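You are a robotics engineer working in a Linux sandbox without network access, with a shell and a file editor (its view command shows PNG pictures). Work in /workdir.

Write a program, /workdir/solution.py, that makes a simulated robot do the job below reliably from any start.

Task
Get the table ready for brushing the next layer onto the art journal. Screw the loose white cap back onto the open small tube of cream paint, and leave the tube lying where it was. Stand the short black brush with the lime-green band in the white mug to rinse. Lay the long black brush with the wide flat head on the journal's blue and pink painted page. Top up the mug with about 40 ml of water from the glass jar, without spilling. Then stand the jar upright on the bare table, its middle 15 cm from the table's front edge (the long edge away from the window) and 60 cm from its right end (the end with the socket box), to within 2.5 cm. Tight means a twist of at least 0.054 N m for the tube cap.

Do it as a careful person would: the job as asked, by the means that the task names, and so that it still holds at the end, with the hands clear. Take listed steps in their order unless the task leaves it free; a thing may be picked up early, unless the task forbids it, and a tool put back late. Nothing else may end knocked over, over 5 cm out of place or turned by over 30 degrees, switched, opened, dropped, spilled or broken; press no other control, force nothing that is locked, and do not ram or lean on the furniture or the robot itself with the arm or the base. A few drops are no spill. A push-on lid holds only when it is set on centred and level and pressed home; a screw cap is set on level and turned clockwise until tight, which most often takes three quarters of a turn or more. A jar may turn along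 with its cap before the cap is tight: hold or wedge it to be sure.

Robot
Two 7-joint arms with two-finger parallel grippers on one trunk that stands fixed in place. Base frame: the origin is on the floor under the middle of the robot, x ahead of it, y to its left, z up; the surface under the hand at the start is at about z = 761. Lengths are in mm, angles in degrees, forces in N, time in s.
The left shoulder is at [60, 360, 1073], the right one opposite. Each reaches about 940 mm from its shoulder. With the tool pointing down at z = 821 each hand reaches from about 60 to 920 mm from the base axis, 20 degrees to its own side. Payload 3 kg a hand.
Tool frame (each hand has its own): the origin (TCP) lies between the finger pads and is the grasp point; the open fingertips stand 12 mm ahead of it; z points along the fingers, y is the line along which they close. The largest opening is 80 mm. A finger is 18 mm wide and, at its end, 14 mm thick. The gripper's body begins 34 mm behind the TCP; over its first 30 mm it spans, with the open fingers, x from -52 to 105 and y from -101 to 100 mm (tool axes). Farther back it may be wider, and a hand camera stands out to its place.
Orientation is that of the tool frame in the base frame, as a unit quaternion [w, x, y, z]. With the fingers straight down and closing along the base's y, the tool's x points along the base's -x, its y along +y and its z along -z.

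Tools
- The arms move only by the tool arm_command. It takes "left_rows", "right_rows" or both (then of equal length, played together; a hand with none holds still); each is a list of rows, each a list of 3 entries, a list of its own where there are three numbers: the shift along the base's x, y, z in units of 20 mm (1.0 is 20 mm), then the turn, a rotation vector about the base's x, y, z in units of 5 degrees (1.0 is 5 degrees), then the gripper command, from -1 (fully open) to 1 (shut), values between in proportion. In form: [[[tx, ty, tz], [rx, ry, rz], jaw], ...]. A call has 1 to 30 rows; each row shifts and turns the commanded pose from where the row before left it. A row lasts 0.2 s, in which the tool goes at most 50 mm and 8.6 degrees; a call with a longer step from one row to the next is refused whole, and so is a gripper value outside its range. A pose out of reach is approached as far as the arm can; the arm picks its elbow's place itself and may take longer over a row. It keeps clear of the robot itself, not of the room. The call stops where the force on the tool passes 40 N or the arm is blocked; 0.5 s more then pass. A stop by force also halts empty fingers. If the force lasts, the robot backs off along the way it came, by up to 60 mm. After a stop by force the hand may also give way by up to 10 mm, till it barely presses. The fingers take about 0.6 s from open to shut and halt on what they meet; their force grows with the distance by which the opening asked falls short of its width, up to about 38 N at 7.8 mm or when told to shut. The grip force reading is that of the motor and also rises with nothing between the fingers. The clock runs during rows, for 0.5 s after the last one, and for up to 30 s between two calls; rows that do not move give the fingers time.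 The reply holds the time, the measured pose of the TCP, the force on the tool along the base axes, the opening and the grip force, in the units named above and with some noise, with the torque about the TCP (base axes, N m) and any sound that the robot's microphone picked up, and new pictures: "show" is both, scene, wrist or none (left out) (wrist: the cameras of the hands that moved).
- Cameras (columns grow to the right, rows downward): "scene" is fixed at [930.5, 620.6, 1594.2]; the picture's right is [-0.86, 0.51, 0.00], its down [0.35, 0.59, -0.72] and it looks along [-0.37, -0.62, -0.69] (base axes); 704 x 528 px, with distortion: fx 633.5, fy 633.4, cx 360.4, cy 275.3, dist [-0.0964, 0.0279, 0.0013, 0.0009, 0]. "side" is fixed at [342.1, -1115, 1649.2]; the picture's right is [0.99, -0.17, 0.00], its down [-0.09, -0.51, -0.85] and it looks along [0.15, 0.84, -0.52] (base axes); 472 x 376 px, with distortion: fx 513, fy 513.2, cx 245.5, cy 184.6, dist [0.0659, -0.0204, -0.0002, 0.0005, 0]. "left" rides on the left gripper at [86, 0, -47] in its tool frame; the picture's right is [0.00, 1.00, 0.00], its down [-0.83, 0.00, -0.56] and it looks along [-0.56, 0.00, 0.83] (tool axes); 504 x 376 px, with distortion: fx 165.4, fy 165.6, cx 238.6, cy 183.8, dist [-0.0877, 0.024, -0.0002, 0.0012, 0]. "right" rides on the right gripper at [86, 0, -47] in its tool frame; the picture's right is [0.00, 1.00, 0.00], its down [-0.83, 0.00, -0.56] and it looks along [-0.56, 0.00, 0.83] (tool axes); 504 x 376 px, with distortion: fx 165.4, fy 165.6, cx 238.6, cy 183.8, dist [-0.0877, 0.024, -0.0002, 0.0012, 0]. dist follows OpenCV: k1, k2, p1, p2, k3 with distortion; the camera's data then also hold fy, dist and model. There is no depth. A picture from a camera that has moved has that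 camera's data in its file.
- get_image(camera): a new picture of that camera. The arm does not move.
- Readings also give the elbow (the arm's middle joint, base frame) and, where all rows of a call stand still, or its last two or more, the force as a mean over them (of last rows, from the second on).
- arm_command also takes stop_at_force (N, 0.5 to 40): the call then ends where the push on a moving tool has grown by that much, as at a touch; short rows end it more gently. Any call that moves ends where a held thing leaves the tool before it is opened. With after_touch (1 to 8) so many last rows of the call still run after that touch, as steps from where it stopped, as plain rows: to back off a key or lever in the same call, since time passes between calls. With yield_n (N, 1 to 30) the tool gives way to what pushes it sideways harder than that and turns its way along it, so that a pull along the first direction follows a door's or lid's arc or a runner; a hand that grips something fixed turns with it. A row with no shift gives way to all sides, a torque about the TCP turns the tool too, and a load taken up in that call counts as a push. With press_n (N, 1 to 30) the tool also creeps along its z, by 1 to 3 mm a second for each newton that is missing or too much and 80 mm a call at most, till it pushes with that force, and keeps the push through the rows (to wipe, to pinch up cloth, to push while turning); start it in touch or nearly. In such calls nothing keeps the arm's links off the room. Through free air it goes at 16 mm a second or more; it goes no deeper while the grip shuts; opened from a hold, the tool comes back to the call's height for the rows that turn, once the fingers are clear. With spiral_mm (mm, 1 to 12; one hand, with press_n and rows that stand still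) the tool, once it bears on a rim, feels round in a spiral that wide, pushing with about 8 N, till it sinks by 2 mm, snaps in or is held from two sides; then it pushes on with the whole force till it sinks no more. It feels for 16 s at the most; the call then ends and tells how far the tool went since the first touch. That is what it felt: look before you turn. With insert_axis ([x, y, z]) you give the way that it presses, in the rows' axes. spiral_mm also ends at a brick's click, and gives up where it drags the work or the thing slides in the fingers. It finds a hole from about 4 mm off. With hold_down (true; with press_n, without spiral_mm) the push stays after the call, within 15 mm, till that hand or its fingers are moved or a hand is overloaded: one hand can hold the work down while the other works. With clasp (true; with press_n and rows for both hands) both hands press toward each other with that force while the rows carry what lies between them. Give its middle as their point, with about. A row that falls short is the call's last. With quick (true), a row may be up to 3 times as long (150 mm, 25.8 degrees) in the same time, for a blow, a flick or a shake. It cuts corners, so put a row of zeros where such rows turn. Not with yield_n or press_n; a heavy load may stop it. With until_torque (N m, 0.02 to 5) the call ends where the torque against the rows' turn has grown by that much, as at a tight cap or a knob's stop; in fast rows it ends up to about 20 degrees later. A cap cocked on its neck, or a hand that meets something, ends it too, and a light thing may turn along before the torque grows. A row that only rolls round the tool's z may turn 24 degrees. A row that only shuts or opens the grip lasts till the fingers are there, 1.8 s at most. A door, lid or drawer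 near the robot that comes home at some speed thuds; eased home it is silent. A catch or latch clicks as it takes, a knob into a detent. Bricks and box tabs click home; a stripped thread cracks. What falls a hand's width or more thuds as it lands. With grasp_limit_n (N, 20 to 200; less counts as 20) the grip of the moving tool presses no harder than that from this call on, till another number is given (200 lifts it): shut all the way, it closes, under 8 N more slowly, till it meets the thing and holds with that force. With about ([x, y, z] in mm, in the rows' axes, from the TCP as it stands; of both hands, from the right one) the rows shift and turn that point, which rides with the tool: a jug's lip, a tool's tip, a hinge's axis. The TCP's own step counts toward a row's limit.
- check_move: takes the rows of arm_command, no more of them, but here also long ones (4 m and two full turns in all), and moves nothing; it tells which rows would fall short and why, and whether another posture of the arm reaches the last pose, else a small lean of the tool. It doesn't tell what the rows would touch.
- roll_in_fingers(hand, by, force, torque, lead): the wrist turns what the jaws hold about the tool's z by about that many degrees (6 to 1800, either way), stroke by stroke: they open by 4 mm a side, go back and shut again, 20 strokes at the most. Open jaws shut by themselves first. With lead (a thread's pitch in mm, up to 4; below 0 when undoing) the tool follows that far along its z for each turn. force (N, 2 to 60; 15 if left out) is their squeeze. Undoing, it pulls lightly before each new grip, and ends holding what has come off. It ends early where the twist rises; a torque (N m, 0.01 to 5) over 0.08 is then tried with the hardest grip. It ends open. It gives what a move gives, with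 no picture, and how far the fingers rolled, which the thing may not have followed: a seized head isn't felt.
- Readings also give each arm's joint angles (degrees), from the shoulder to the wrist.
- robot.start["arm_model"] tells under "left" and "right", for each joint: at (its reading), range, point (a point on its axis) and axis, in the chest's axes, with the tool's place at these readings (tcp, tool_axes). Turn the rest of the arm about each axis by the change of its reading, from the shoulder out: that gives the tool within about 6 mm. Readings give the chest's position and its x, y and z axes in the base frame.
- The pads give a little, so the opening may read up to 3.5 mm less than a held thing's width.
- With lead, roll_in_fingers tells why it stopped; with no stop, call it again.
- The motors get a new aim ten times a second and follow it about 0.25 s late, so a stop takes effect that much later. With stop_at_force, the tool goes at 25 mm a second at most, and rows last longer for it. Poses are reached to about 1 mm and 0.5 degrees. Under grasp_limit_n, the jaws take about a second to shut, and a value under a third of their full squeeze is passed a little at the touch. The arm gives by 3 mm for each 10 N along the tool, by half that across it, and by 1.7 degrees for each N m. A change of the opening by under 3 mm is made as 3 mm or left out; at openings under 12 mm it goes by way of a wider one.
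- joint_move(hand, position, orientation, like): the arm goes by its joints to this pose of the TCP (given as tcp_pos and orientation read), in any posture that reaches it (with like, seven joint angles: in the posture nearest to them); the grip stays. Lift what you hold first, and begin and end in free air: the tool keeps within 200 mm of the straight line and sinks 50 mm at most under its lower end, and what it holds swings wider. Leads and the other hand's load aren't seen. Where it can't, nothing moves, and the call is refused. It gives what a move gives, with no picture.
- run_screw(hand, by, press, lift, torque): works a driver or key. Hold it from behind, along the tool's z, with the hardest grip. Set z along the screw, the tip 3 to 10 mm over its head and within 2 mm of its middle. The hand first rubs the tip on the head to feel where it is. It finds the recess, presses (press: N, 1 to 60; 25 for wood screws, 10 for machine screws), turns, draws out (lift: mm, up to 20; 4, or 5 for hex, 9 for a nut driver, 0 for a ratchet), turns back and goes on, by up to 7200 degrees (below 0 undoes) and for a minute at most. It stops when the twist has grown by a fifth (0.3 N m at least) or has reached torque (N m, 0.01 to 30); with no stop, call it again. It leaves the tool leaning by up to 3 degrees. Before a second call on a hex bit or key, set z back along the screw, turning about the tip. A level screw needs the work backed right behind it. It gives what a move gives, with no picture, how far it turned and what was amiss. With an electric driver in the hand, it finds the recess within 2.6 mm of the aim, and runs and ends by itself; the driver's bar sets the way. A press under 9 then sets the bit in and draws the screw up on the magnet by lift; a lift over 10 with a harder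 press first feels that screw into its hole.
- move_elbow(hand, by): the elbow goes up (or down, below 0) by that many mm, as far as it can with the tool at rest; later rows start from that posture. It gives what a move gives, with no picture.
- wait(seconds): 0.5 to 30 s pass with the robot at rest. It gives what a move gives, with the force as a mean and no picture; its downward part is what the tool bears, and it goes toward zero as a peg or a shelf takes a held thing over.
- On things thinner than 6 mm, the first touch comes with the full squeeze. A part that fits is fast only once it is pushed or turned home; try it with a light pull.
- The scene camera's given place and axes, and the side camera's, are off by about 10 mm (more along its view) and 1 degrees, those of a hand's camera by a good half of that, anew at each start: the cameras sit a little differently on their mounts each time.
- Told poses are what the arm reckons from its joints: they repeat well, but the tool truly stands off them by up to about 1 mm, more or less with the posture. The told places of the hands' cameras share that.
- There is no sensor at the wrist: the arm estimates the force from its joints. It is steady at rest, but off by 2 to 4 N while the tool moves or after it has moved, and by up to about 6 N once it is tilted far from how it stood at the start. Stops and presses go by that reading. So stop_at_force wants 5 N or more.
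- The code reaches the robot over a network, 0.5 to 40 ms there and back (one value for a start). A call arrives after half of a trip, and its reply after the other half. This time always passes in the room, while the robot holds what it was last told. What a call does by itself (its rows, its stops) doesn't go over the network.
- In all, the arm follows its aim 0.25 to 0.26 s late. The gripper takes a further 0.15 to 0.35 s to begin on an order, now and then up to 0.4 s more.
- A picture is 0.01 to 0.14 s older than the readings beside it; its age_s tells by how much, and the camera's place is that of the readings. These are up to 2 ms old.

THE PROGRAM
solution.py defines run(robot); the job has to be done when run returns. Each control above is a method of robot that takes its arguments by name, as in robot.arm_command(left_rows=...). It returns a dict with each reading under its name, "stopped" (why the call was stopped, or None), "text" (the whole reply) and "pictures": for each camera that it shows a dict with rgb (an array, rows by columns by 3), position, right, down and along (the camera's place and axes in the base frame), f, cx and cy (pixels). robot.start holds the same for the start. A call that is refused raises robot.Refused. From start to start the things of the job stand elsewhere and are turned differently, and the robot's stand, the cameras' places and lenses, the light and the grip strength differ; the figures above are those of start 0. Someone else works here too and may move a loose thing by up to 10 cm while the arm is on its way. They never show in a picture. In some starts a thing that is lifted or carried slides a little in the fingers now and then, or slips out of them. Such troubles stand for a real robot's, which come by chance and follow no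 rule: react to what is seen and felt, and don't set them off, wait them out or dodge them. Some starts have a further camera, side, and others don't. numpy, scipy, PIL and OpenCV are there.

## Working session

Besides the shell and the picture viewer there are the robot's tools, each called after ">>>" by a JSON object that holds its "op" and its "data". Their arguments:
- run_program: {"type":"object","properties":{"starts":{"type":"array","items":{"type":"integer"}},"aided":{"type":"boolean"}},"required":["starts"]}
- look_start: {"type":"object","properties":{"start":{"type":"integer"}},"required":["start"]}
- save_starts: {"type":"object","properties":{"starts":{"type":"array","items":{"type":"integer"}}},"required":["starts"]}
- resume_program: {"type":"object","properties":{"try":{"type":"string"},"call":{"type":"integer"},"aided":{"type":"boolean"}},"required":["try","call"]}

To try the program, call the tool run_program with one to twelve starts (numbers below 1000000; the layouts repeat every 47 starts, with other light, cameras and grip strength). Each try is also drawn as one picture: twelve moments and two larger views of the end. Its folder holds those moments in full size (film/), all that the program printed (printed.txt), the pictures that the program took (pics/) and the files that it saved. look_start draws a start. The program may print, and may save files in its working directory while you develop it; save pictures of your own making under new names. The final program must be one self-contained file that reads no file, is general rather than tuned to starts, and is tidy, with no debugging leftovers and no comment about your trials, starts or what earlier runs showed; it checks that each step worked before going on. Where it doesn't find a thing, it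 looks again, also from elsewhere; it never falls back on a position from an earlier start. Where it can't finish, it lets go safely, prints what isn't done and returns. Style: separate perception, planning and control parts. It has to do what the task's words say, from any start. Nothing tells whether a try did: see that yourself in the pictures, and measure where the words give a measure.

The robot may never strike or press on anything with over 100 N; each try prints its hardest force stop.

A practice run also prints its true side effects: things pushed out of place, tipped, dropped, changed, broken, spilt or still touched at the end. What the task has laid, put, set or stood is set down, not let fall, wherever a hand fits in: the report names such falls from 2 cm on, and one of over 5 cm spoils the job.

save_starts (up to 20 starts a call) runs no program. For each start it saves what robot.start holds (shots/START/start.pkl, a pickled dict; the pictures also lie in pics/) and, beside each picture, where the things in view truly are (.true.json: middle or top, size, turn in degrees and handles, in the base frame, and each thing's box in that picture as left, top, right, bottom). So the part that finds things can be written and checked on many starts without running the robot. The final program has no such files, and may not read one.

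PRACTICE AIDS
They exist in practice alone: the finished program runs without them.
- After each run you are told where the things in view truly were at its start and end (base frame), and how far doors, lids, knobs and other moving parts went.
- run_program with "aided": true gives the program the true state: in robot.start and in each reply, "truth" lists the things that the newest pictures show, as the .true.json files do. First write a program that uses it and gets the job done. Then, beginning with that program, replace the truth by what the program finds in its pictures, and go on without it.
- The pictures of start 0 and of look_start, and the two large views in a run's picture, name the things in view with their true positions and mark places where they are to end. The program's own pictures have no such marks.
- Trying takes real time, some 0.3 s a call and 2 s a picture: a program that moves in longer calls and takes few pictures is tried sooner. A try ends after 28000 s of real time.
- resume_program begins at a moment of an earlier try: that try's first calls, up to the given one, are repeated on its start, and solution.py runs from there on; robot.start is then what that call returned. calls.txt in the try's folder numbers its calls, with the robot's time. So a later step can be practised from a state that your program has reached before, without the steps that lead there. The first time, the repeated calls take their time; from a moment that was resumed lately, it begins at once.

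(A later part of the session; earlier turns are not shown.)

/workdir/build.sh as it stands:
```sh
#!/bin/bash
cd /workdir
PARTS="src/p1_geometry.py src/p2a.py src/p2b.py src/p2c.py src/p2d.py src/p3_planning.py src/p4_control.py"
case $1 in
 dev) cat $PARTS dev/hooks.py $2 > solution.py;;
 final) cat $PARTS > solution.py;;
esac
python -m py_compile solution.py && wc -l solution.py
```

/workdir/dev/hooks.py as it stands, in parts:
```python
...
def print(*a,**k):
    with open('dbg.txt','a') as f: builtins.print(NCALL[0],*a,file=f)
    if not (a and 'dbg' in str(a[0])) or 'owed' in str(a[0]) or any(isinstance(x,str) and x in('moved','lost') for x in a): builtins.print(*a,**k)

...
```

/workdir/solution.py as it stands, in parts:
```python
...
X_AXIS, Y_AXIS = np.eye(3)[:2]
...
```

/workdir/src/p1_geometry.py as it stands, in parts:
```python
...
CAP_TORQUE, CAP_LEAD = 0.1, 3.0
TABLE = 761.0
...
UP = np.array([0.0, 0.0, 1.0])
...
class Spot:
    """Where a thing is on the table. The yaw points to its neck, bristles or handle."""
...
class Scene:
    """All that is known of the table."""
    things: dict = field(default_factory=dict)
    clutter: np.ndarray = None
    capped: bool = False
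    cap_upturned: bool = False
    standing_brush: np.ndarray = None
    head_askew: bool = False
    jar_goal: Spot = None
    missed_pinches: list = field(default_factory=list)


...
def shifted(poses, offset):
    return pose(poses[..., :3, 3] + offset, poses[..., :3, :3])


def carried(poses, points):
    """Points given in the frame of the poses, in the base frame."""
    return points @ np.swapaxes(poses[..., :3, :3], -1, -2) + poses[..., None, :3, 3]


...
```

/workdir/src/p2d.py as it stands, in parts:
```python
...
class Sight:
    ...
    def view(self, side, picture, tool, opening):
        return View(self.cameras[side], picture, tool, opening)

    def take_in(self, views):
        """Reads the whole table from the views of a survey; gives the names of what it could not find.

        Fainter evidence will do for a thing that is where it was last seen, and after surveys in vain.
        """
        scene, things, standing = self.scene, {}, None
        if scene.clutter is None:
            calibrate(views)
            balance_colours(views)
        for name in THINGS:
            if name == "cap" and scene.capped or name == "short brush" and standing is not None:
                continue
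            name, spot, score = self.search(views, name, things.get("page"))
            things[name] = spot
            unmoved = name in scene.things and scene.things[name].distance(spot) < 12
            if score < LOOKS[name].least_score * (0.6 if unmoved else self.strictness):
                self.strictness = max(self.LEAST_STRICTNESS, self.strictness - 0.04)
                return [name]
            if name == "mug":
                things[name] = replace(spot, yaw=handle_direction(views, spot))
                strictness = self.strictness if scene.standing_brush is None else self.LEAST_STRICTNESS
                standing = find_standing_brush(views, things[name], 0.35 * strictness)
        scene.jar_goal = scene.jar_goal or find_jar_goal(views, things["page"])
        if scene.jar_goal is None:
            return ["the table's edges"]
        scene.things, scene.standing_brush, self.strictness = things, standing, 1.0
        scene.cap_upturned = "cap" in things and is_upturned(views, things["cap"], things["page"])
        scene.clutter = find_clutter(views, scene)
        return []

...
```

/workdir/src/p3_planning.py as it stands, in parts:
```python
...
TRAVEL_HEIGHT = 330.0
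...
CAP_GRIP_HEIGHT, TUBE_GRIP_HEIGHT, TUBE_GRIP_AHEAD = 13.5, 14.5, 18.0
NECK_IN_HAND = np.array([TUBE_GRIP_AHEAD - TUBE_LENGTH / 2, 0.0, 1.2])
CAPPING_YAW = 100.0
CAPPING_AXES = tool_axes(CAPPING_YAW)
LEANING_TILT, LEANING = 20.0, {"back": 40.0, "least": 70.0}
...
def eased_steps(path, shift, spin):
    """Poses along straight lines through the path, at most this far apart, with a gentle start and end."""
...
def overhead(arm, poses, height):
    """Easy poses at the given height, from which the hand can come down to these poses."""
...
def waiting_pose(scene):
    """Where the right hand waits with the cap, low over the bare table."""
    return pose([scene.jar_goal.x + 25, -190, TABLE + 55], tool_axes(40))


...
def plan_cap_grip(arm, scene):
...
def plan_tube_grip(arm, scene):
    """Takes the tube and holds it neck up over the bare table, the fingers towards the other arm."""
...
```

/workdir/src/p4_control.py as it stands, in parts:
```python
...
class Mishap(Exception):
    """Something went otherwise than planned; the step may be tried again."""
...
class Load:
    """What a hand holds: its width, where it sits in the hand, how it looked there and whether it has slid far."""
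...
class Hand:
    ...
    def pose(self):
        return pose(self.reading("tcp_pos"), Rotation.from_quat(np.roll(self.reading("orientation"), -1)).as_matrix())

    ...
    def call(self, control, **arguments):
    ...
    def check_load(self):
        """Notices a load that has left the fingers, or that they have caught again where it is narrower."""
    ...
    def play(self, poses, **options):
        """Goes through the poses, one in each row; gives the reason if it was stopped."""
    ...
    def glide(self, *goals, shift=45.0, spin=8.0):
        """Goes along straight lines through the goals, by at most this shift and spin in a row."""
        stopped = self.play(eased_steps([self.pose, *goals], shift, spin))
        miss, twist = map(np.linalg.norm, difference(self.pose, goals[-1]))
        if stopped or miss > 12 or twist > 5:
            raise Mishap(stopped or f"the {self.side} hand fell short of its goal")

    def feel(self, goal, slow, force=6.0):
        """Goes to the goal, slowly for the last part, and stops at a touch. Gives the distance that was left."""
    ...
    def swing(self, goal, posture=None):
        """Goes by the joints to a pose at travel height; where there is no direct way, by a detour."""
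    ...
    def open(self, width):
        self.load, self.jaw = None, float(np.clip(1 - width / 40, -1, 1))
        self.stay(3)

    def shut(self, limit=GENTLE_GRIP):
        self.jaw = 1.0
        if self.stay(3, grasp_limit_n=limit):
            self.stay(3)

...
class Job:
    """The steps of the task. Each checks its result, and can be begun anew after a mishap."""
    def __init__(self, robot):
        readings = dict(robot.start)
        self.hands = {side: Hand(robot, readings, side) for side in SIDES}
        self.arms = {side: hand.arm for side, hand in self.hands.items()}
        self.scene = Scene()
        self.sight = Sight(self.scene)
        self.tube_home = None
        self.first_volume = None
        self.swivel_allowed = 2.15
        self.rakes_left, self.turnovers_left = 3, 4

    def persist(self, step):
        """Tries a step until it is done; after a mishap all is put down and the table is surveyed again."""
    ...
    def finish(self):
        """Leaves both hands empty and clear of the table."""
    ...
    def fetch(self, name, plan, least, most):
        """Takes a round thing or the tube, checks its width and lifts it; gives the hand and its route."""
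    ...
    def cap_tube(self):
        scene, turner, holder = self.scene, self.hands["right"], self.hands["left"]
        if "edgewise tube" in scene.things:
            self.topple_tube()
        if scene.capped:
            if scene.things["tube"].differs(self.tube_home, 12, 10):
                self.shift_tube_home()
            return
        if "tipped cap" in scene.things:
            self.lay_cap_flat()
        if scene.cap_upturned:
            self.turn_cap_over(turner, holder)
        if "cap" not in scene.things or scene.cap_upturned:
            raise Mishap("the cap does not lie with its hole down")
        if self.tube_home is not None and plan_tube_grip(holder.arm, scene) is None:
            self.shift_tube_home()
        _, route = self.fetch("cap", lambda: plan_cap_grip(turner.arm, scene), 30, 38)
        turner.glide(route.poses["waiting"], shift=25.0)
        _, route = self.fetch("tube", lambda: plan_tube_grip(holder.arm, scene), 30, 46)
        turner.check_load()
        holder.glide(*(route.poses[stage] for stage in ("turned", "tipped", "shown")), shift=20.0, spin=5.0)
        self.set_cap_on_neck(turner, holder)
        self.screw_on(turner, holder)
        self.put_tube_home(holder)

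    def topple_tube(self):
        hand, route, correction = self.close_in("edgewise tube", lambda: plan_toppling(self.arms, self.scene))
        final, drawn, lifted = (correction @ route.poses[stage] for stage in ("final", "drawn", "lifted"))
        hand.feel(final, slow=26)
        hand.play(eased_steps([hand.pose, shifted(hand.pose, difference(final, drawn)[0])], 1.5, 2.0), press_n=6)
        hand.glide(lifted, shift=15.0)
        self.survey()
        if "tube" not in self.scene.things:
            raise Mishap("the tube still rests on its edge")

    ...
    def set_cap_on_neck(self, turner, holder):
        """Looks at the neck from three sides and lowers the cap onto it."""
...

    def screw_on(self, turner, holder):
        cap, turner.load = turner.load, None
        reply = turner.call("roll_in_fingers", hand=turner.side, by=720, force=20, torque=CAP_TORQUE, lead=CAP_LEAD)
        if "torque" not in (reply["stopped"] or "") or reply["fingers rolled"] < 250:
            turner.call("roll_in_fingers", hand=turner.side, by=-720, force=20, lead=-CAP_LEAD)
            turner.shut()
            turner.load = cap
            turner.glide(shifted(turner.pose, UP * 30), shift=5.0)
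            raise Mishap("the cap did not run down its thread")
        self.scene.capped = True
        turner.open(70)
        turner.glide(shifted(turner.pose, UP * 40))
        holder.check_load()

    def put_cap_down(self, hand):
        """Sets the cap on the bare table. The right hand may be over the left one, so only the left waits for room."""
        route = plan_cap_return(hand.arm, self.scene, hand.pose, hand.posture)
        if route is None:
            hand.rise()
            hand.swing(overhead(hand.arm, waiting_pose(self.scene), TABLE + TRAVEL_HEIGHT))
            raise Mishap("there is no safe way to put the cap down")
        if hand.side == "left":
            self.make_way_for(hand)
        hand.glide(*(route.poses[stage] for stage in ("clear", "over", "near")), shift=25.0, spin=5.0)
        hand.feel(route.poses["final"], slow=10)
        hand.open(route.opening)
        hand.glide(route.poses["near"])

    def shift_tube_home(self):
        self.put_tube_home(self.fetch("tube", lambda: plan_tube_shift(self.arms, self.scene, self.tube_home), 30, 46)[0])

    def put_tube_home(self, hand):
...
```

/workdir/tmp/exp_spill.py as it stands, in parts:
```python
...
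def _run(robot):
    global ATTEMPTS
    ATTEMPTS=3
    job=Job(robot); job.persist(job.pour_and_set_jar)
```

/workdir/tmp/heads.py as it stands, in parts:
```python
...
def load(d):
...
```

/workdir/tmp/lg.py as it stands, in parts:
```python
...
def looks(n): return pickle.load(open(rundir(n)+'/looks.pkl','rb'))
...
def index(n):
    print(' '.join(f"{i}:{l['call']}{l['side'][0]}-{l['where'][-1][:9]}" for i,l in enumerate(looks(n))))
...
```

View /workdir/tmp/m.png

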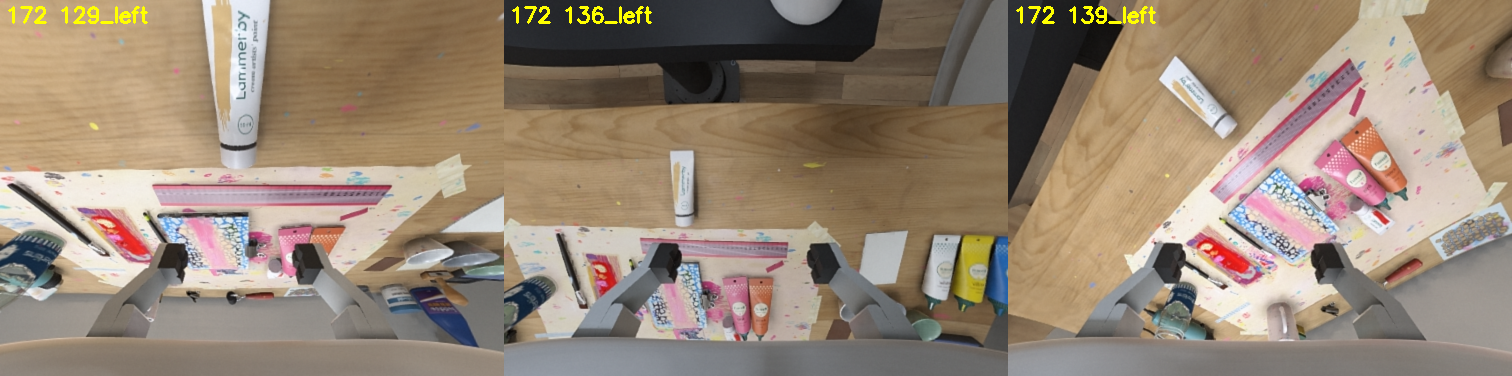

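```bash
cd /workdir; python - <<'EOF'
import re
def sub(path, old, new):
    s=open(path).read(); assert s.count(old)==1,(path,old,s.count(old)); open(path,'w').write(s.replace(old,new))
sub('src/p1_geometry.py',"    capped: bool = False\n","    cap_started: bool = False\n    capped: bool = False\n")
sub('src/p2d.py','name == "cap" and scene.capped or','name == "cap" and scene.cap_started or')
sub('src/p3_planning.py',"CAPPING_YAW = 100.0\n","HELD_BY_CAP = pose(NECK_IN_HAND * [1, 0, 0] - 7 * X_AXIS, np.eye(3))\nCAPPING_YAW = 100.0\n")
p='src/p4_control.py'
sub(p,"        self.tube_home = None\n        self.first_volume","        self.tube_home = None\n        self.cap_turned = 0.0\n        self.first_volume")
s=open(p).read()
a=s.index('        if "cap" not in scene.things or scene.cap_upturned:'); b=s.index('    def topple_tube')
s=s[:a]+'''        if not scene.cap_started and ("cap" not in scene.things or scene.cap_upturned):
            raise Mishap("the cap does not lie with its hole down")
        if self.tube_home is not None and plan_tube_grip(holder.arm, scene) is None:
            self.shift_tube_home()
        if not scene.cap_started:
            _, route = self.fetch("cap", lambda: plan_cap_grip(turner.arm, scene), 30, 38)
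            turner.glide(route.poses["waiting"], shift=25.0)
        _, route = self.fetch("tube", lambda: plan_tube_grip(holder.arm, scene), 30, 46)
        turner.check_load()
        holder.glide(*(route.poses[stage] for stage in ("turned", "tipped", "shown")), shift=20.0, spin=5.0)
        if scene.cap_started:
            self.grip_cap_on_neck(turner, holder)
        else:
            self.set_cap_on_neck(turner, holder)
        self.screw_on(turner, holder)
        self.put_tube_home(holder)

'''+s[b:]
a=s.index('    def screw_on'); b=s.index('    def put_cap_down')
s=s[:a]+'''    def grip_cap_on_neck(self, turner, holder):
        """Takes hold of a cap that was left half screwed onto the tube."""
        grip = pose(carried(holder.pose, NECK_IN_HAND[None])[0] + UP * (CAP_GRIP_HEIGHT - 4.5), CAPPING_AXES)
        turner.swing(overhead(turner.arm, waiting_pose(self.scene), TABLE + TRAVEL_HEIGHT))
        turner.open(70)
        turner.glide(shifted(grip, UP * 70), shifted(grip, UP * 25), shift=25.0)
        turner.feel(grip, slow=10)
        turner.shut()
        if not 30 < turner.width < 38:
            self.scene.cap_started = False
            self.leave_neck(turner, holder)
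            raise Mishap("the cap is not on the tube")
        turner.load = Load("cap", turner.width)

    def screw_on(self, turner, holder):
        """Turns the cap till it is tight. One that jams early or never gets tight is taken off again."""
        scene, cap, turner.load = self.scene, turner.load, None
        reply = turner.call("roll_in_fingers", hand=turner.side, by=720, force=20, torque=CAP_TORQUE, lead=CAP_LEAD)
        self.cap_turned = reply["fingers rolled"] + (self.cap_turned if scene.cap_started else 0.0)
        scene.cap_started, scene.capped = True, "torque" in (reply["stopped"] or "") and self.cap_turned >= 250
        if not scene.capped and turner.width > cap.width / 2:
            self.take_cap_off(turner, cap)
            raise Mishap("the cap did not run down its thread")
        if not scene.capped and holder.width < holder.load.width - 2.5:
            holder.load = Load("tube", holder.width, HELD_BY_CAP)
        self.leave_neck(turner, holder)
        if not scene.capped:
            raise Mishap("the cap got away from the fingers before it was tight")

    def take_cap_off(self, turner, cap):
        reply = turner.call("roll_in_fingers", hand=turner.side, by=-720, force=20, lead=-CAP_LEAD)
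        self.cap_turned = max(0.0, self.cap_turned - abs(reply["fingers rolled"]))
        turner.shut()
        turner.load = cap
        turner.glide(shifted(turner.pose, UP * 30), shift=5.0)
        self.scene.cap_started = False

    @staticmethod
    def leave_neck(turner, holder):
        turner.open(70)
        turner.glide(shifted(turner.pose, UP * 40))
        holder.check_load()

'''+s[b:]
open(p,'w').write(s)
EOF
cat > dev/x_cap.py <<'EOF'

def _run(robot):
    global ATTEMPTS
    ATTEMPTS=4
    job=Job(robot)
    _so=job.screw_on
    def so(t,h):
        if not job.scene.cap_started: pickle.dump((job.scene.__dict__,job.tube_home.__dict__),open('scene.pkl','wb')) if False else None
        try: _so(t,h)
        finally: builtins.print('screw',job.cap_turned,job.scene.capped,t.width,h.width,[(l[3]['stopped'],l[3]['fingers rolled']) for l in LOG if l[1]=='roll_in_fingers'])
    job.screw_on=so
    builtins.print(job.persist(job.cap_tube), job.tube_home)
    job.finish()
EOF
grep -n "^def pose" -A10 src/p1_geometry.py; ./build.sh dev dev/x_cap.py && python -c "
import solution as s; print(s.HELD_BY_CAP)"
```

```text
118:def pose(position, axes):
119-    position = np.asarray(position, float)
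120-    result = np.zeros(np.broadcast_shapes(position.shape[:-1], axes.shape[:-2]) + (4, 4))
121-    result[..., :3, :3], result[..., :3, 3], result[..., 3, 3] = axes, position, 1.0
122-    return result
123-
124-
125-def shifted(poses, offset):
126-    return pose(poses[..., :3, 3] + offset, poses[..., :3, :3])
127-
128-
2685 solution.py
[[  1.   0.   0. -55.]
 [  0.   1.   0.   0.]
 [  0.   0.   1.   0.]
 [  0.   0.   0.   1.]]
```

>>> {"op": "run_program", "data": {"starts": [172], "aided": true}}

```text
start 172: the program ran to its end; ended at 243 s after 107 calls; force stops 0; side effects: none; picture: runs/070_start172/film.png
truly, at the start (base frame, mm): small cream paint tube middle [480.0, 130.0, 772.0], turned -90.0 degrees; lime-banded brush middle [688.0, -21.0, 766.0], turned 1.0 degrees; rinsing mug middle [955.0, -148.0, 810.0], turned 47.0 degrees; wide flat brush middle [647.0, -191.0, 767.0], turned 0.0 degrees; art journal middle [717.0, 72.0, 766.0], turned -89.0 degrees; water jar middle [696.0, -280.0, 825.0], turned 158.0 degrees; table front top [395.0, 50.0, 760.0], turned -90.0 degrees; clip lever middle [720.0, 151.0, 777.0], turned to -1.5 degrees (shut -31.0, open 30.0); large pink paint tube middle [732.0, 237.0, 774.0], turned -82.0 degrees; large peach paint tube middle [736.0, 290.0, 774.0], turned -90.0 degrees; bulldog clip middle [719.0, 160.0, 769.0], turned -89.0 degrees; pink grid ruler middle [574.0, 179.0, 762.0], turned -91.0 degrees; tube cap middle [793.0, 208.0, 779.0], turned 100.0 degrees; ribbon offcut middle [623.0, 321.0, 762.0], its own corners [[605.0, 338.0, 762.0], [629.0, 299.0, 762.0], [641.0, 304.0, 762.0], [618.0, 343.0, 762.0]], 100% lying open; nozzle cap middle [824.0, 250.0, 783.0],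 turned -82.0 degrees; nozzle cap middle [830.0, 290.0, 783.0], turned -90.0 degrees
truly, at the end (base frame, mm): small cream paint tube middle [480.0, 129.0, 772.0], turned -91.0 degrees; lime-banded brush middle [688.0, -21.0, 766.0], turned 1.0 degrees; rinsing mug middle [955.0, -148.0, 810.0], turned 47.0 degrees; wide flat brush middle [647.0, -191.0, 767.0], turned 0.0 degrees; art journal middle [717.0, 72.0, 766.0], turned -89.0 degrees; water jar middle [696.0, -280.0, 825.0], turned 158.0 degrees; table front top [395.0, 50.0, 760.0], turned -90.0 degrees; white canvas board middle [612.0, 580.0, 761.0], turned -87.0 degrees
truly, parts that move: clip lever turns from -31 (shut) to 30 (open) degrees: -1.5 at the start, -1.5 to -1.5 on the way, -1.5 at the end; painted page turns from 0 (shut) to 180 (open) degrees: -0 at the start, -0 to -0 on the way, -0 at the end; cream paint dab slides from 0 (shut) to 1 (open) mm: -0 at the start, -0 to -0 on the way, -0 at the end; lime-banded brush bristles turns from -45 (shut) to 45 (open) degrees: 0.1 at the start, 0.1 to 0.1 on the way, 0.1 at the end; peach paint dab slides from 0 (shut) to 1 (open) mm: -0 at the start, -0 to -0 on the way, -0 at the end; pink paint dab slides from 0 (shut) to 1 (open) mm: -0 at the start, -0 to -0 on the way, -0 at the end; red paint dab slides from 0 (shut) to 1 (open) mm: -0 at the start, -0 to -0 on the way, -0 at the end; wide flat brush bristles turns from -45 (shut) to 45 (open) degrees: 0.1 at the start, 0.1 to 0.1 on the way, 0.1 at the end
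  STOP 92 roll_in_fingers the twist at the wrist rose to the torque asked for
screw 504.0 True 69.7 39.7 [('the twist at the wrist rose to the torque asked for', 504.0)]
True Spot(x=480.79999999999995, y=129.7, yaw=-0.38844596280055804)
cpu 28
```

```bash
cd /workdir; cp tmp/solution_068.py solution.py; tail -40 runs/070_start172/dbg.txt | cut -c1-200
```

```text
44   dbg search best_fit page [ 717.5   72.4 -178.6] 0.62
44   dbg search best_fit mug [ 967.2 -159.2    0. ] 0.73
44   dbg search best_fit jar [ 697.2 -279.2    0. ] 0.54
44   dbg search best_fit tube [ 4.789e+02  1.300e+02 -3.000e-01] 0.79
44   dbg search best_fit cap [450.5  -9.1   0. ] 0.73
44   dbg search best_fit long brush [ 6.553e+02 -1.897e+02 -1.000e-01] 0.79
44   dbg search best_fit short brush [694.  -20.3   1.2] 0.75
49   dbg relocate best_fit jar [ 695.7 -279.     0. ] 0.54
58   dbg fetch feel right 0.4
59   dbg fetch shut right 34.6 18.8
65   dbg relocate best_fit jar [ 697.9 -282.1    0. ] 0.41
68   dbg relocate best_fit jar [ 695.6 -283.3    0. ] 0.48
71   dbg relocate best_fit tube [481.  129.7   0. ] 0.59
74   dbg fetch feel left 0.2
75   dbg fetch shut left 39.7 19.0
88   dbg set_cap_on_neck find_neck [ 0.   0.8 -0.2]
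90   dbg set_cap_on_neck feel right 14.8
92   STOP 92 roll_in_fingers the twist at the wrist rose to the torque asked for
92   dbg screw_on call 504.0
100   dbg put_tube_home feel left 0.7
107 cpu 28
```

```bash
cd /workdir; cat > dev/x_cap2.py <<'EOF'

def _run(robot):
    global ATTEMPTS
    ATTEMPTS=4
    robot.start.setdefault('arm_model',pickle.load(open('/workdir/shots/0/start.pkl','rb'))['arm_model'])
    job=Job(robot); t,h=job.hands['right'],job.hands['left']
    t.jaw=h.jaw=1.0; t.load=Load('cap',34.6); h.load=Load('tube',39.7,np.eye(4))
    _so=job.screw_on
    def so(t,h):
        try: _so(t,h)
        finally: builtins.print('screw',job.cap_turned,job.scene.capped,t.width,h.width,[(l[3]['stopped'],l[3]['fingers rolled']) for l in LOG if l[1]=='roll_in_fingers'])
    job.screw_on=so
    first=[]
    try: job.screw_on(t,h)
    except Mishap as m: first.append(m)
    shots=pickle.load(open('/workdir/runs/070_start172/looks.pkl','rb'))[:11]
    job.sight.take_in([job.sight.view(s['side'],s['pic'],s['pose'],s['width']) for s in shots])
    job.scene.things.pop('tube'); job.tube_home=Spot(480.8,129.7,-0.4)
    def step():
        if first: raise first.pop()
        job.cap_tube()
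    builtins.print(job.persist(step), job.tube_home)
    job.finish()
EOF
./build.sh dev dev/x_cap2.py
```

```text
2695 solution.py
```

>>> {"op": "resume_program", "data": {"try": "068_start172", "call": 91, "aided": true}}

```text
start 172: the program ran to its end; ended at 206 s after 3 calls; force stops 0; side effects: cream tube was pushed out of place; cream tube is still touched; picture: runs/071_start172/film.png
truly, at the start (base frame, mm): small cream paint tube middle [480.0, 130.0, 772.0], turned -90.0 degrees; lime-banded brush middle [688.0, -21.0, 766.0], turned 1.0 degrees; rinsing mug middle [955.0, -148.0, 810.0], turned 47.0 degrees; wide flat brush middle [647.0, -191.0, 767.0], turned 0.0 degrees; art journal middle [717.0, 72.0, 766.0], turned -89.0 degrees; water jar middle [696.0, -280.0, 825.0], turned 158.0 degrees; table front top [395.0, 50.0, 760.0], turned -90.0 degrees; clip lever middle [720.0, 151.0, 777.0], turned to -1.5 degrees (shut -31.0, open 30.0); large pink paint tube middle [732.0, 237.0, 774.0], turned -82.0 degrees; large peach paint tube middle [736.0, 290.0, 774.0], turned -90.0 degrees; bulldog clip middle [719.0, 160.0, 769.0], turned -89.0 degrees; pink grid ruler middle [574.0, 179.0, 762.0], turned -91.0 degrees; tube cap middle [793.0, 208.0, 779.0], turned 100.0 degrees; ribbon offcut middle [623.0, 321.0, 762.0], its own corners [[605.0, 338.0, 762.0], [629.0, 299.0, 762.0], [641.0, 304.0, 762.0], [618.0, 343.0, 762.0]], 100% lying open; nozzle cap middle [824.0, 250.0, 783.0], turned -82.0 degrees; nozzle cap middle [830.0, 290.0, 783.0], turned -90.0 degrees
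truly, at the end (base frame, mm): small cream paint tube middle [482.0, 59.0, 891.0], turned 173.0 degrees; lime-banded brush middle [688.0, -21.0, 766.0], turned 1.0 degrees; rinsing mug middle [955.0, -148.0, 810.0], turned 47.0 degrees; wide flat brush middle [647.0, -191.0, 767.0], turned 0.0 degrees; art journal middle [717.0, 72.0, 766.0], turned -89.0 degrees; water jar middle [696.0, -280.0, 825.0], turned 158.0 degrees; table front top [395.0, 50.0, 760.0], turned -90.0 degrees; tube cap middle [482.0, 57.0, 958.0], turned -102.0 degrees; pink grid ruler middle [574.0, 179.0, 762.0], turned -91.0 degrees; painted page middle [717.0, 72.0, 771.0], turned to -0.0 degrees (shut 0.0, open 180.0); cream paint dab middle [639.0, -112.0, 765.0], slid to -0.0 (shut 0.0, open 1.0); clip lever middle [720.0, 151.0, 777.0], turned to -1.5 degrees (shut -31.0, open 30.0); bulldog clip middle [719.0, 160.0, 769.0], turned -89.0 degrees; peach paint dab middle [665.0, -118.0, 765.0], slid to -0.0 (shut 0.0, open 1.0); pink paint dab middle [686.0, -121.0, 765.0], slid to -0.0 (shut 0.0, open 1.0); paint palette middle [709.0, -106.0, 762.0], turned -92.0 degrees
truly, parts that move: clip lever turns from -31 (shut) to 30 (open) degrees: -1.5 at the start, -1.5 to -1.5 on the way, -1.5 at the end; painted page turns from 0 (shut) to 180 (open) degrees: -0 at the start, -0 to -0 on the way, -0 at the end; cream paint dab slides from 0 (shut) to 1 (open) mm: -0 at the start, -0 to -0 on the way, -0 at the end; peach paint dab slides from 0 (shut) to 1 (open) mm: -0 at the start, -0 to -0 on the way, -0 at the end; pink paint dab slides from 0 (shut) to 1 (open) mm: -0 at the start, -0 to -0 on the way, -0 at the end
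  STOP 1 roll_in_fingers the twist at the wrist rose to the torque asked for
screw 452.0 True 69.9 40.0 [('the twist at the wrist rose to the torque asked for', 452.0)]
Traceback (most recent call last):
  File "solution.py", line 2044, in persist
    step()
    ~~~~^^
  File "solution.py", line 2693, in step
    job.cap_tube()
    ~~~~~~~~~~~~^^
  File "solution.py", line 2193, in cap_tube
    if scene.things["tube"].differs(self.tube_home, 12, 10):
       ~~~~~~~~~~~~^^^^^^^^
KeyError: 'tube'
cpu 23
```

```bash
cd /workdir; cp tmp/solution_068.py solution.py; cat runs/071_start172/dbg.txt | cut -c1-200
```

```text
1   STOP 1 roll_in_fingers the twist at the wrist rose to the torque asked for
1   dbg screw_on call 452.0
3   dbg search best_fit page [ 717.5   72.4 -178.6] 0.62
3   dbg search best_fit mug [ 967.2 -159.2    0. ] 0.73
3   dbg search best_fit jar [ 697.2 -279.2    0. ] 0.54
3   dbg search best_fit tube [ 4.789e+02  1.300e+02 -3.000e-01] 0.79
3   dbg search best_fit long brush [ 6.553e+02 -1.897e+02 -1.000e-01] 0.79
3   dbg search best_fit short brush [694.  -20.3   1.2] 0.75
3 cpu 23
```

```bash
cd /workdir; python - <<'EOF'
s=open('dev/x_cap2.py').read()
s=s.replace("    first=[]\n","""    first=[]
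    _c=t.call
    def once(control,**k):
        t.call=_c; return {'stopped':'the grip shut on nothing','fingers rolled':140.0}
    t.call=once
    builtins.print(t.width,h.width)
""")
open('dev/x_cap2.py','w').write(s)
EOF
./build.sh dev dev/x_cap2.py
```

```text
2700 solution.py
```

>>> {"op": "resume_program", "data": {"try": "068_start172", "call": 92, "aided": true}}

```text
start 172: the program ran to its end; ended at 677 s after 210 calls; force stops 0; side effects: none; picture: runs/072_start172/film.png
truly, at the start (base frame, mm): small cream paint tube middle [480.0, 130.0, 772.0], turned -90.0 degrees; lime-banded brush middle [688.0, -21.0, 766.0], turned 1.0 degrees; rinsing mug middle [955.0, -148.0, 810.0], turned 47.0 degrees; wide flat brush middle [647.0, -191.0, 767.0], turned 0.0 degrees; art journal middle [717.0, 72.0, 766.0], turned -89.0 degrees; water jar middle [696.0, -280.0, 825.0], turned 158.0 degrees; table front top [395.0, 50.0, 760.0], turned -90.0 degrees; clip lever middle [720.0, 151.0, 777.0], turned to -1.5 degrees (shut -31.0, open 30.0); large pink paint tube middle [732.0, 237.0, 774.0], turned -82.0 degrees; large peach paint tube middle [736.0, 290.0, 774.0], turned -90.0 degrees; bulldog clip middle [719.0, 160.0, 769.0], turned -89.0 degrees; pink grid ruler middle [574.0, 179.0, 762.0], turned -91.0 degrees; tube cap middle [793.0, 208.0, 779.0], turned 100.0 degrees; ribbon offcut middle [623.0, 321.0, 762.0], its own corners [[605.0, 338.0, 762.0], [629.0, 299.0, 762.0], [641.0, 304.0, 762.0], [618.0, 343.0, 762.0]], 100% lying open; nozzle cap middle [824.0, 250.0, 783.0], turned -82.0 degrees; nozzle cap middle [830.0, 290.0, 783.0], turned -90.0 degrees
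truly, at the end (base frame, mm): small cream paint tube middle [476.0, 129.0, 772.0], turned 90.0 degrees; lime-banded brush middle [688.0, -21.0, 766.0], turned 1.0 degrees; rinsing mug middle [955.0, -148.0, 810.0], turned 47.0 degrees; wide flat brush middle [647.0, -191.0, 767.0], turned 0.0 degrees; art journal middle [717.0, 72.0, 766.0], turned -89.0 degrees; water jar middle [696.0, -280.0, 825.0], turned 158.0 degrees; table front top [395.0, 50.0, 760.0], turned -90.0 degrees; white canvas board middle [612.0, 580.0, 761.0], turned -87.0 degrees
truly, parts that move: clip lever turns from -31 (shut) to 30 (open) degrees: -1.5 at the start, -1.5 to -1.5 on the way, -1.5 at the end; painted page turns from 0 (shut) to 180 (open) degrees: -0 at the start, -0 to -0 on the way, -0 at the end; cream paint dab slides from 0 (shut) to 1 (open) mm: -0 at the start, -0 to -0 on the way, -0 at the end; peach paint dab slides from 0 (shut) to 1 (open) mm: -0 at the start, -0 to -0 on the way, -0 at the end; pink paint dab slides from 0 (shut) to 1 (open) mm: -0 at the start, -0 to -0 on the way, -0 at the end; red paint dab slides from 0 (shut) to 1 (open) mm: -0 at the start, -0 to -0 on the way, -0 at the end; lime-banded brush bristles turns from -45 (shut) to 45 (open) degrees: 0.1 at the start, 0.1 to 0.1 on the way, 0.1 at the end; wide flat brush bristles turns from -45 (shut) to 45 (open) degrees: 0.1 at the start, 0.1 to 0.1 on the way, 0.1 at the end
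52.9 40.0
  STOP 1 roll_in_fingers it has come off its thread and is still held
screw 0.0 False 34.8 40.0 [('it has come off its thread and is still held', -570.0)]
trouble: the cap did not run down its thread
  STOP 96 arm_command stopped in row 15 (left hand): the held thing left the tool; the commanded pose is now the measured one
trouble: the tube slipped out of the fingers
  STOP 195 roll_in_fingers the twist at the wrist rose to the torque asked for
screw 463.0 True 69.4 39.7 [('it has come off its thread and is still held', -570.0), ('the twist at the wrist rose to the torque asked for', 463.0)]
True Spot(x=480.8, y=129.7, yaw=-0.4)
cpu 56
```

```bash
cd /workdir; cp tmp/solution_068.py solution.py; cat runs/072_start172/dbg.txt | cut -c1-200
```

```text
1   STOP 1 roll_in_fingers it has come off its thread and is still held
1   dbg take_cap_off call -570.0
2   dbg take_cap_off shut right 34.8 17.2
3   dbg search best_fit page [ 717.5   72.4 -178.6] 0.62
3   dbg search best_fit mug [ 967.2 -159.2    0. ] 0.73
3   dbg search best_fit jar [ 697.2 -279.2    0. ] 0.54
3   dbg search best_fit tube [ 4.789e+02  1.300e+02 -3.000e-01] 0.79
3   dbg search best_fit cap [450.5  -9.1   0. ] 0.73
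3   dbg search best_fit long brush [ 6.553e+02 -1.897e+02 -1.000e-01] 0.79
3   dbg search best_fit short brush [694.  -20.3   1.2] 0.75
3 trouble: the cap did not run down its thread
6   dbg put_cap_down feel right 2.3
14   dbg put_tube_home feel left 2.2
63   dbg search best_fit page [ 717.5   72.4 -178.6] 0.63
63   dbg search best_fit mug [ 967.5 -159.2  135. ] 0.73
63   dbg search best_fit jar [ 697.1 -279.2    0. ] 0.56
63   dbg search best_fit tube [477.8 127.4  -1.2] 0.8
63   dbg search best_fit cap [ 447.5 -188.9    0. ] 0.75
63   dbg search best_fit long brush [ 6.553e+02 -1.900e+02 -3.000e-01] 0.8
63   dbg search best_fit short brush [694.3 -20.3   1.2] 0.75
68   dbg relocate best_fit mug [ 963.3 -160.7  138. ] 0.51
77   dbg fetch feel right -0.0
78   dbg fetch shut right 35.4 17.6
84   dbg relocate best_fit jar [ 697.5 -282.     0. ] 0.43
87   dbg relocate best_fit jar [ 696.4 -284.7    0. ] 0.44
90   dbg relocate best_fit tube [479.4 127.1  -1.2] 0.59
93   dbg fetch feel left 0.2
94   dbg fetch shut left 39.7 17.2
96   STOP 96 arm_command stopped in row 15 (left hand): the held thing left the tool; the commanded pose is now the measured one
97 trouble: the tube slipped out of the fingers
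100   dbg put_cap_down feel right 0.8
148   dbg search best_fit page [ 717.5   72.4 -178.6] 0.64
148   dbg search best_fit mug [ 967.2 -159.3    0. ] 0.73
148   dbg search best_fit jar [ 696.8 -279.3    0. ] 0.56
148   dbg search best_fit tube [488.8 143.4 -69.2] 0.74
148   dbg search best_fit cap [ 445.6 -189.3    0. ] 0.74
148   dbg search best_fit long brush [ 6.551e+02 -1.900e+02 -2.000e-01] 0.8
148   dbg search best_fit short brush [693.9 -20.3   1.2] 0.76
153   dbg relocate best_fit mug [ 964.3 -161.8  135. ] 0.55
162   dbg fetch feel right 0.1
163   dbg fetch shut right 35.4 18.3
169   dbg relocate best_fit jar [ 695.6 -279.2    0. ] 0.43
172   dbg relocate best_fit jar [ 695.3 -279.6    0. ] 0.27
175   dbg relocate best_fit tube [488.9 141.1 -69.3] 0.53
178   dbg fetch feel left -0.3
179   dbg fetch shut left 39.7 17.2
191   dbg set_cap_on_neck find_neck [0.2 1.9 0.2]
193   dbg set_cap_on_neck feel right 8.2
195   STOP 195 roll_in_fingers the twist at the wrist rose to the torque asked for
195   dbg screw_on call 463.0
203   dbg put_tube_home feel left 1.7
210 cpu 56
```

```bash
cd /workdir; python - <<'EOF'
s=open('dev/x_cap2.py').read()
s=s.replace("    first=[]\n","""    first=[]
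    robot.roll_in_fingers(hand='right',by=140,force=20,lead=CAP_LEAD); t.call('wait',seconds=0.5)
    cap,t.load=t.load,None; tube,h.load=h.load,None
    t.open(70); t.glide(shifted(t.pose,UP*25)); t.shut()
    t.play(eased_steps([t.pose,shifted(t.pose,-UP*55)],5.0,2.0),stop_at_force=28)
    t.glide(shifted(t.pose,UP*(964-t.pose[2,3])))
    builtins.print([(x['centre'],x['tilt']) for x in robot.get_image(camera='right')['truth'] if x['name'] in('tube cap','small cream paint tube')],h.pose[:3,3])
    t.load,h.load=cap,tube
""").replace("ATTEMPTS=4","ATTEMPTS=3")
open('dev/x_cap3.py','w').write(s)
EOF
./build.sh dev dev/x_cap3.py
```

```text
2707 solution.py
```

>>> {"op": "resume_program", "data": {"try": "068_start172", "call": 91, "aided": true}}

```text
start 172: the program ran to its end; ended at 518 s after 169 calls; force stops 0; side effects: none; picture: runs/073_start172/film.png
truly, at the start (base frame, mm): small cream paint tube middle [480.0, 130.0, 772.0], turned -90.0 degrees; lime-banded brush middle [688.0, -21.0, 766.0], turned 1.0 degrees; rinsing mug middle [955.0, -148.0, 810.0], turned 47.0 degrees; wide flat brush middle [647.0, -191.0, 767.0], turned 0.0 degrees; art journal middle [717.0, 72.0, 766.0], turned -89.0 degrees; water jar middle [696.0, -280.0, 825.0], turned 158.0 degrees; table front top [395.0, 50.0, 760.0], turned -90.0 degrees; clip lever middle [720.0, 151.0, 777.0], turned to -1.5 degrees (shut -31.0, open 30.0); large pink paint tube middle [732.0, 237.0, 774.0], turned -82.0 degrees; large peach paint tube middle [736.0, 290.0, 774.0], turned -90.0 degrees; bulldog clip middle [719.0, 160.0, 769.0], turned -89.0 degrees; pink grid ruler middle [574.0, 179.0, 762.0], turned -91.0 degrees; tube cap middle [793.0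, 208.0, 779.0], turned 100.0 degrees; ribbon offcut middle [623.0, 321.0, 762.0], its own corners [[605.0, 338.0, 762.0], [629.0, 299.0, 762.0], [641.0, 304.0, 762.0], [618.0, 343.0, 762.0]], 100% lying open; nozzle cap middle [824.0, 250.0, 783.0], turned -82.0 degrees; nozzle cap middle [830.0, 290.0, 783.0], turned -90.0 degrees
truly, at the end (base frame, mm): small cream paint tube middle [480.0, 130.0, 772.0], turned -90.0 degrees; lime-banded brush middle [688.0, -21.0, 766.0], turned 1.0 degrees; rinsing mug middle [955.0, -148.0, 810.0], turned 47.0 degrees; wide flat brush middle [647.0, -191.0, 767.0], turned 0.0 degrees; art journal middle [717.0, 72.0, 766.0], turned -89.0 degrees; water jar middle [696.0, -280.0, 825.0], turned 158.0 degrees; table front top [395.0, 50.0, 760.0], turned -90.0 degrees; white canvas board middle [612.0, 580.0, 761.0], turned -87.0 degrees
truly, parts that move: clip lever turns from -31 (shut) to 30 (open) degrees: -1.5 at the start, -1.5 to -1.5 on the way, -1.5 at the end; painted page turns from 0 (shut) to 180 (open) degrees: -0 at the start, -0 to -0 on the way, -0 at the end; cream paint dab slides from 0 (shut) to 1 (open) mm: -0 at the start, -0 to -0 on the way, -0 at the end; peach paint dab slides from 0 (shut) to 1 (open) mm: -0 at the start, -0 to -0 on the way, -0 at the end; pink paint dab slides from 0 (shut) to 1 (open) mm: -0 at the start, -0 to -0 on the way, -0 at the end; lime-banded brush bristles turns from -45 (shut) to 45 (open) degrees: 0.1 at the start, 0.1 to 0.1 on the way, 0.1 at the end; red paint dab slides from 0 (shut) to 1 (open) mm: -0 at the start, -0 to -0 on the way, -0 at the end; wide flat brush bristles turns from -45 (shut) to 45 (open) degrees: 0.1 at the start, 0.1 to 0.1 on the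 way, 0.1 at the end
[([481.0, 62.0, 853.0], 0), ([481.0, 62.0, 922.0], 0)] [481.1  60.1 910.7]
0.0 35.4
screw 140.0 False 69.9 35.4 [(None, 140.0)]
trouble: the cap got away from the fingers before it was tight
  SOUND 83 heard: thud
  STOP 83 arm_command stopped in row 7 (left hand): the held thing left the tool; the commanded pose is now the measured one
trouble: the tube slipped out of the fingers
  dbg follow relocate mug lost Spot(x=967.0999999999999, y=-159.40000000000003, yaw=135.0)
  STOP 154 roll_in_fingers the twist at the wrist rose to the torque asked for
screw 432.0 True 70.2 39.7 [(None, 140.0), ('the twist at the wrist rose to the torque asked for', 292.0)]
True Spot(x=480.8, y=129.7, yaw=-0.4)
cpu 51
```

```bash
cd /workdir; cp tmp/solution_068.py solution.py; cat runs/073_start172/dbg.txt | cut -c1-200
```

```text
5   dbg _run shut right 0.0 22.7
10   dbg search best_fit page [ 717.5   72.4 -178.6] 0.62
10   dbg search best_fit mug [ 967.2 -159.2    0. ] 0.73
10   dbg search best_fit jar [ 697.2 -279.2    0. ] 0.54
10   dbg search best_fit tube [ 4.789e+02  1.300e+02 -3.000e-01] 0.79
10   dbg search best_fit long brush [ 6.553e+02 -1.897e+02 -1.000e-01] 0.79
10   dbg search best_fit short brush [694.  -20.3   1.2] 0.75
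10 trouble: the cap got away from the fingers before it was tight
16   dbg put_tube_home feel left 0.0
21   dbg relocate best_fit tube [498.5 129.9  -0.8] 0.65
65   dbg search best_fit page [ 717.2   72.4 -178.5] 0.64
65   dbg search best_fit mug [ 967.1 -159.1    0. ] 0.73
65   dbg search best_fit jar [ 696.8 -279.2    0. ] 0.56
65   dbg search best_fit tube [ 4.946e+02  1.294e+02 -4.000e-01] 0.78
65   dbg search best_fit long brush [ 6.550e+02 -1.897e+02 -1.000e-01] 0.81
65   dbg search best_fit short brush [694.  -20.3   1.2] 0.76
71   dbg relocate best_fit jar [ 697.5 -281.9    0. ] 0.41
77   dbg relocate best_fit tube [495.6 129.3  -1.4] 0.61
80   dbg fetch feel left 0.0
81   dbg fetch shut left 39.7 17.6
83   SOUND 83 heard: thud
83   STOP 83 arm_command stopped in row 7 (left hand): the held thing left the tool; the commanded pose is now the measured one
84 trouble: the tube slipped out of the fingers
128   dbg search best_fit page [717.5  72.3   1.2] 0.64
128   dbg search best_fit mug [ 967.1 -159.4  135. ] 0.74
128   dbg search best_fit jar [ 696.8 -279.3    0. ] 0.56
128   dbg search best_fit tube [464.  123.4 -29.5] 0.81
128   dbg search best_fit long brush [ 6.552e+02 -1.897e+02 -1.000e-01] 0.81
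128   dbg search best_fit short brush [694.  -20.5   1.2] 0.77
134   dbg relocate best_fit mug [ 962.4 -157.9  135. ] 0.52
137   dbg relocate best_fit mug [ 962.8 -156.9  135. ] 0.2
137   dbg follow relocate mug lost Spot(x=967.0999999999999, y=-159.40000000000003, yaw=135.0)
140   dbg relocate best_fit tube [465.4 122.3 -29.3] 0.62
143   dbg fetch feel left 0.3
144   dbg fetch shut left 39.7 19.7
152   dbg grip_cap_on_neck feel right 0.5
153   dbg grip_cap_on_neck shut right 35.4 16.6
154   STOP 154 roll_in_fingers the twist at the wrist rose to the torque asked for
154   dbg screw_on call 292.0
162   dbg put_tube_home feel left 0.9
169 cpu 51
```

```bash
cd /workdir; python - <<'EOF'
p='src/p4_control.py'; s=open(p).read()
old="        if not scene.capped and holder.width < holder.load.width - 2.5:\n"
assert s.count(old)==1
open(p,'w').write(s.replace(old,"        if not scene.capped and 30 < holder.width < holder.load.width - 2.5:\n"))
EOF
./build.sh final; cp solution.py tmp/solution_074.py; cp -r src tmp/src_bak74; diff tmp/solution_068.py solution.py; python -c "import solution"; grep -n "pickle\|open(['\"]\|truth\|dbg" solution.py
```

```text
2598 solution.py
71a72
>     cap_started: bool = False
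862c863
<             if name == "cap" and scene.capped or name == "short brush" and standing is not None:
---
>             if name == "cap" and scene.cap_started or name == "short brush" and standing is not None:
933a935
> HELD_BY_CAP = pose(NECK_IN_HAND * [1, 0, 0] - 7 * X_AXIS, np.eye(3))
2029a2032
>         self.cap_turned = 0.0
2197c2200
<         if "cap" not in scene.things or scene.cap_upturned:
---
>         if not scene.cap_started and ("cap" not in scene.things or scene.cap_upturned):
2201,2202c2204,2206
<         _, route = self.fetch("cap", lambda: plan_cap_grip(turner.arm, scene), 30, 38)
<         turner.glide(route.poses["waiting"], shift=25.0)
---
>         if not scene.cap_started:
>             _, route = self.fetch("cap", lambda: plan_cap_grip(turner.arm, scene), 30, 38)
>             turner.glide(route.poses["waiting"], shift=25.0)
2206c2210,2213
<         self.set_cap_on_neck(turner, holder)
---
>         if scene.cap_started:
>             self.grip_cap_on_neck(turner, holder)
>         else:
>             self.set_cap_on_neck(turner, holder)
2252a2260,2273
>     def grip_cap_on_neck(self, turner, holder):
>         """Takes hold of a cap that was left half screwed onto the tube."""
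>         grip = pose(carried(holder.pose, NECK_IN_HAND[None])[0] + UP * (CAP_GRIP_HEIGHT - 4.5), CAPPING_AXES)
>         turner.swing(overhead(turner.arm, waiting_pose(self.scene), TABLE + TRAVEL_HEIGHT))
>         turner.open(70)
>         turner.glide(shifted(grip, UP * 70), shifted(grip, UP * 25), shift=25.0)
>         turner.feel(grip, slow=10)
>         turner.shut()
>         if not 30 < turner.width < 38:
>             self.scene.cap_started = False
>             self.leave_neck(turner, holder)
>             raise Mishap("the cap is not on the tube")
>         turner.load = Load("cap", turner.width)
> 
2254c2275,2276
<         cap, turner.load = turner.load, None
---
>         """Turns the cap till it is tight. One that jams early or never gets tight is taken off again."""
>         scene, cap, turner.load = self.scene, turner.load, None
2256,2260c2278,2281
<         if "torque" not in (reply["stopped"] or "") or reply["fingers rolled"] < 250:
<             turner.call("roll_in_fingers", hand=turner.side, by=-720, force=20, lead=-CAP_LEAD)
<             turner.shut()
<             turner.load = cap
<             turner.glide(shifted(turner.pose, UP * 30), shift=5.0)
---
>         self.cap_turned = reply["fingers rolled"] + (self.cap_turned if scene.cap_started else 0.0)
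>         scene.cap_started, scene.capped = True, "torque" in (reply["stopped"] or "") and self.cap_turned >= 250
>         if not scene.capped and turner.width > cap.width / 2:
>             self.take_cap_off(turner, cap)
2262c2283,2298
<         self.scene.capped = True
---
>         if not scene.capped and 30 < holder.width < holder.load.width - 2.5:
>             holder.load = Load("tube", holder.width, HELD_BY_CAP)
>         self.leave_neck(turner, holder)
>         if not scene.capped:
>             raise Mishap("the cap got away from the fingers before it was tight")
> 
>     def take_cap_off(self, turner, cap):
>         reply = turner.call("roll_in_fingers", hand=turner.side, by=-720, force=20, lead=-CAP_LEAD)
>         self.cap_turned = max(0.0, self.cap_turned - abs(reply["fingers rolled"]))
>         turner.shut()
>         turner.load = cap
>         turner.glide(shifted(turner.pose, UP * 30), shift=5.0)
>         self.scene.cap_started = False
> 
>     @staticmethod
>     def leave_neck(turner, holder):
```

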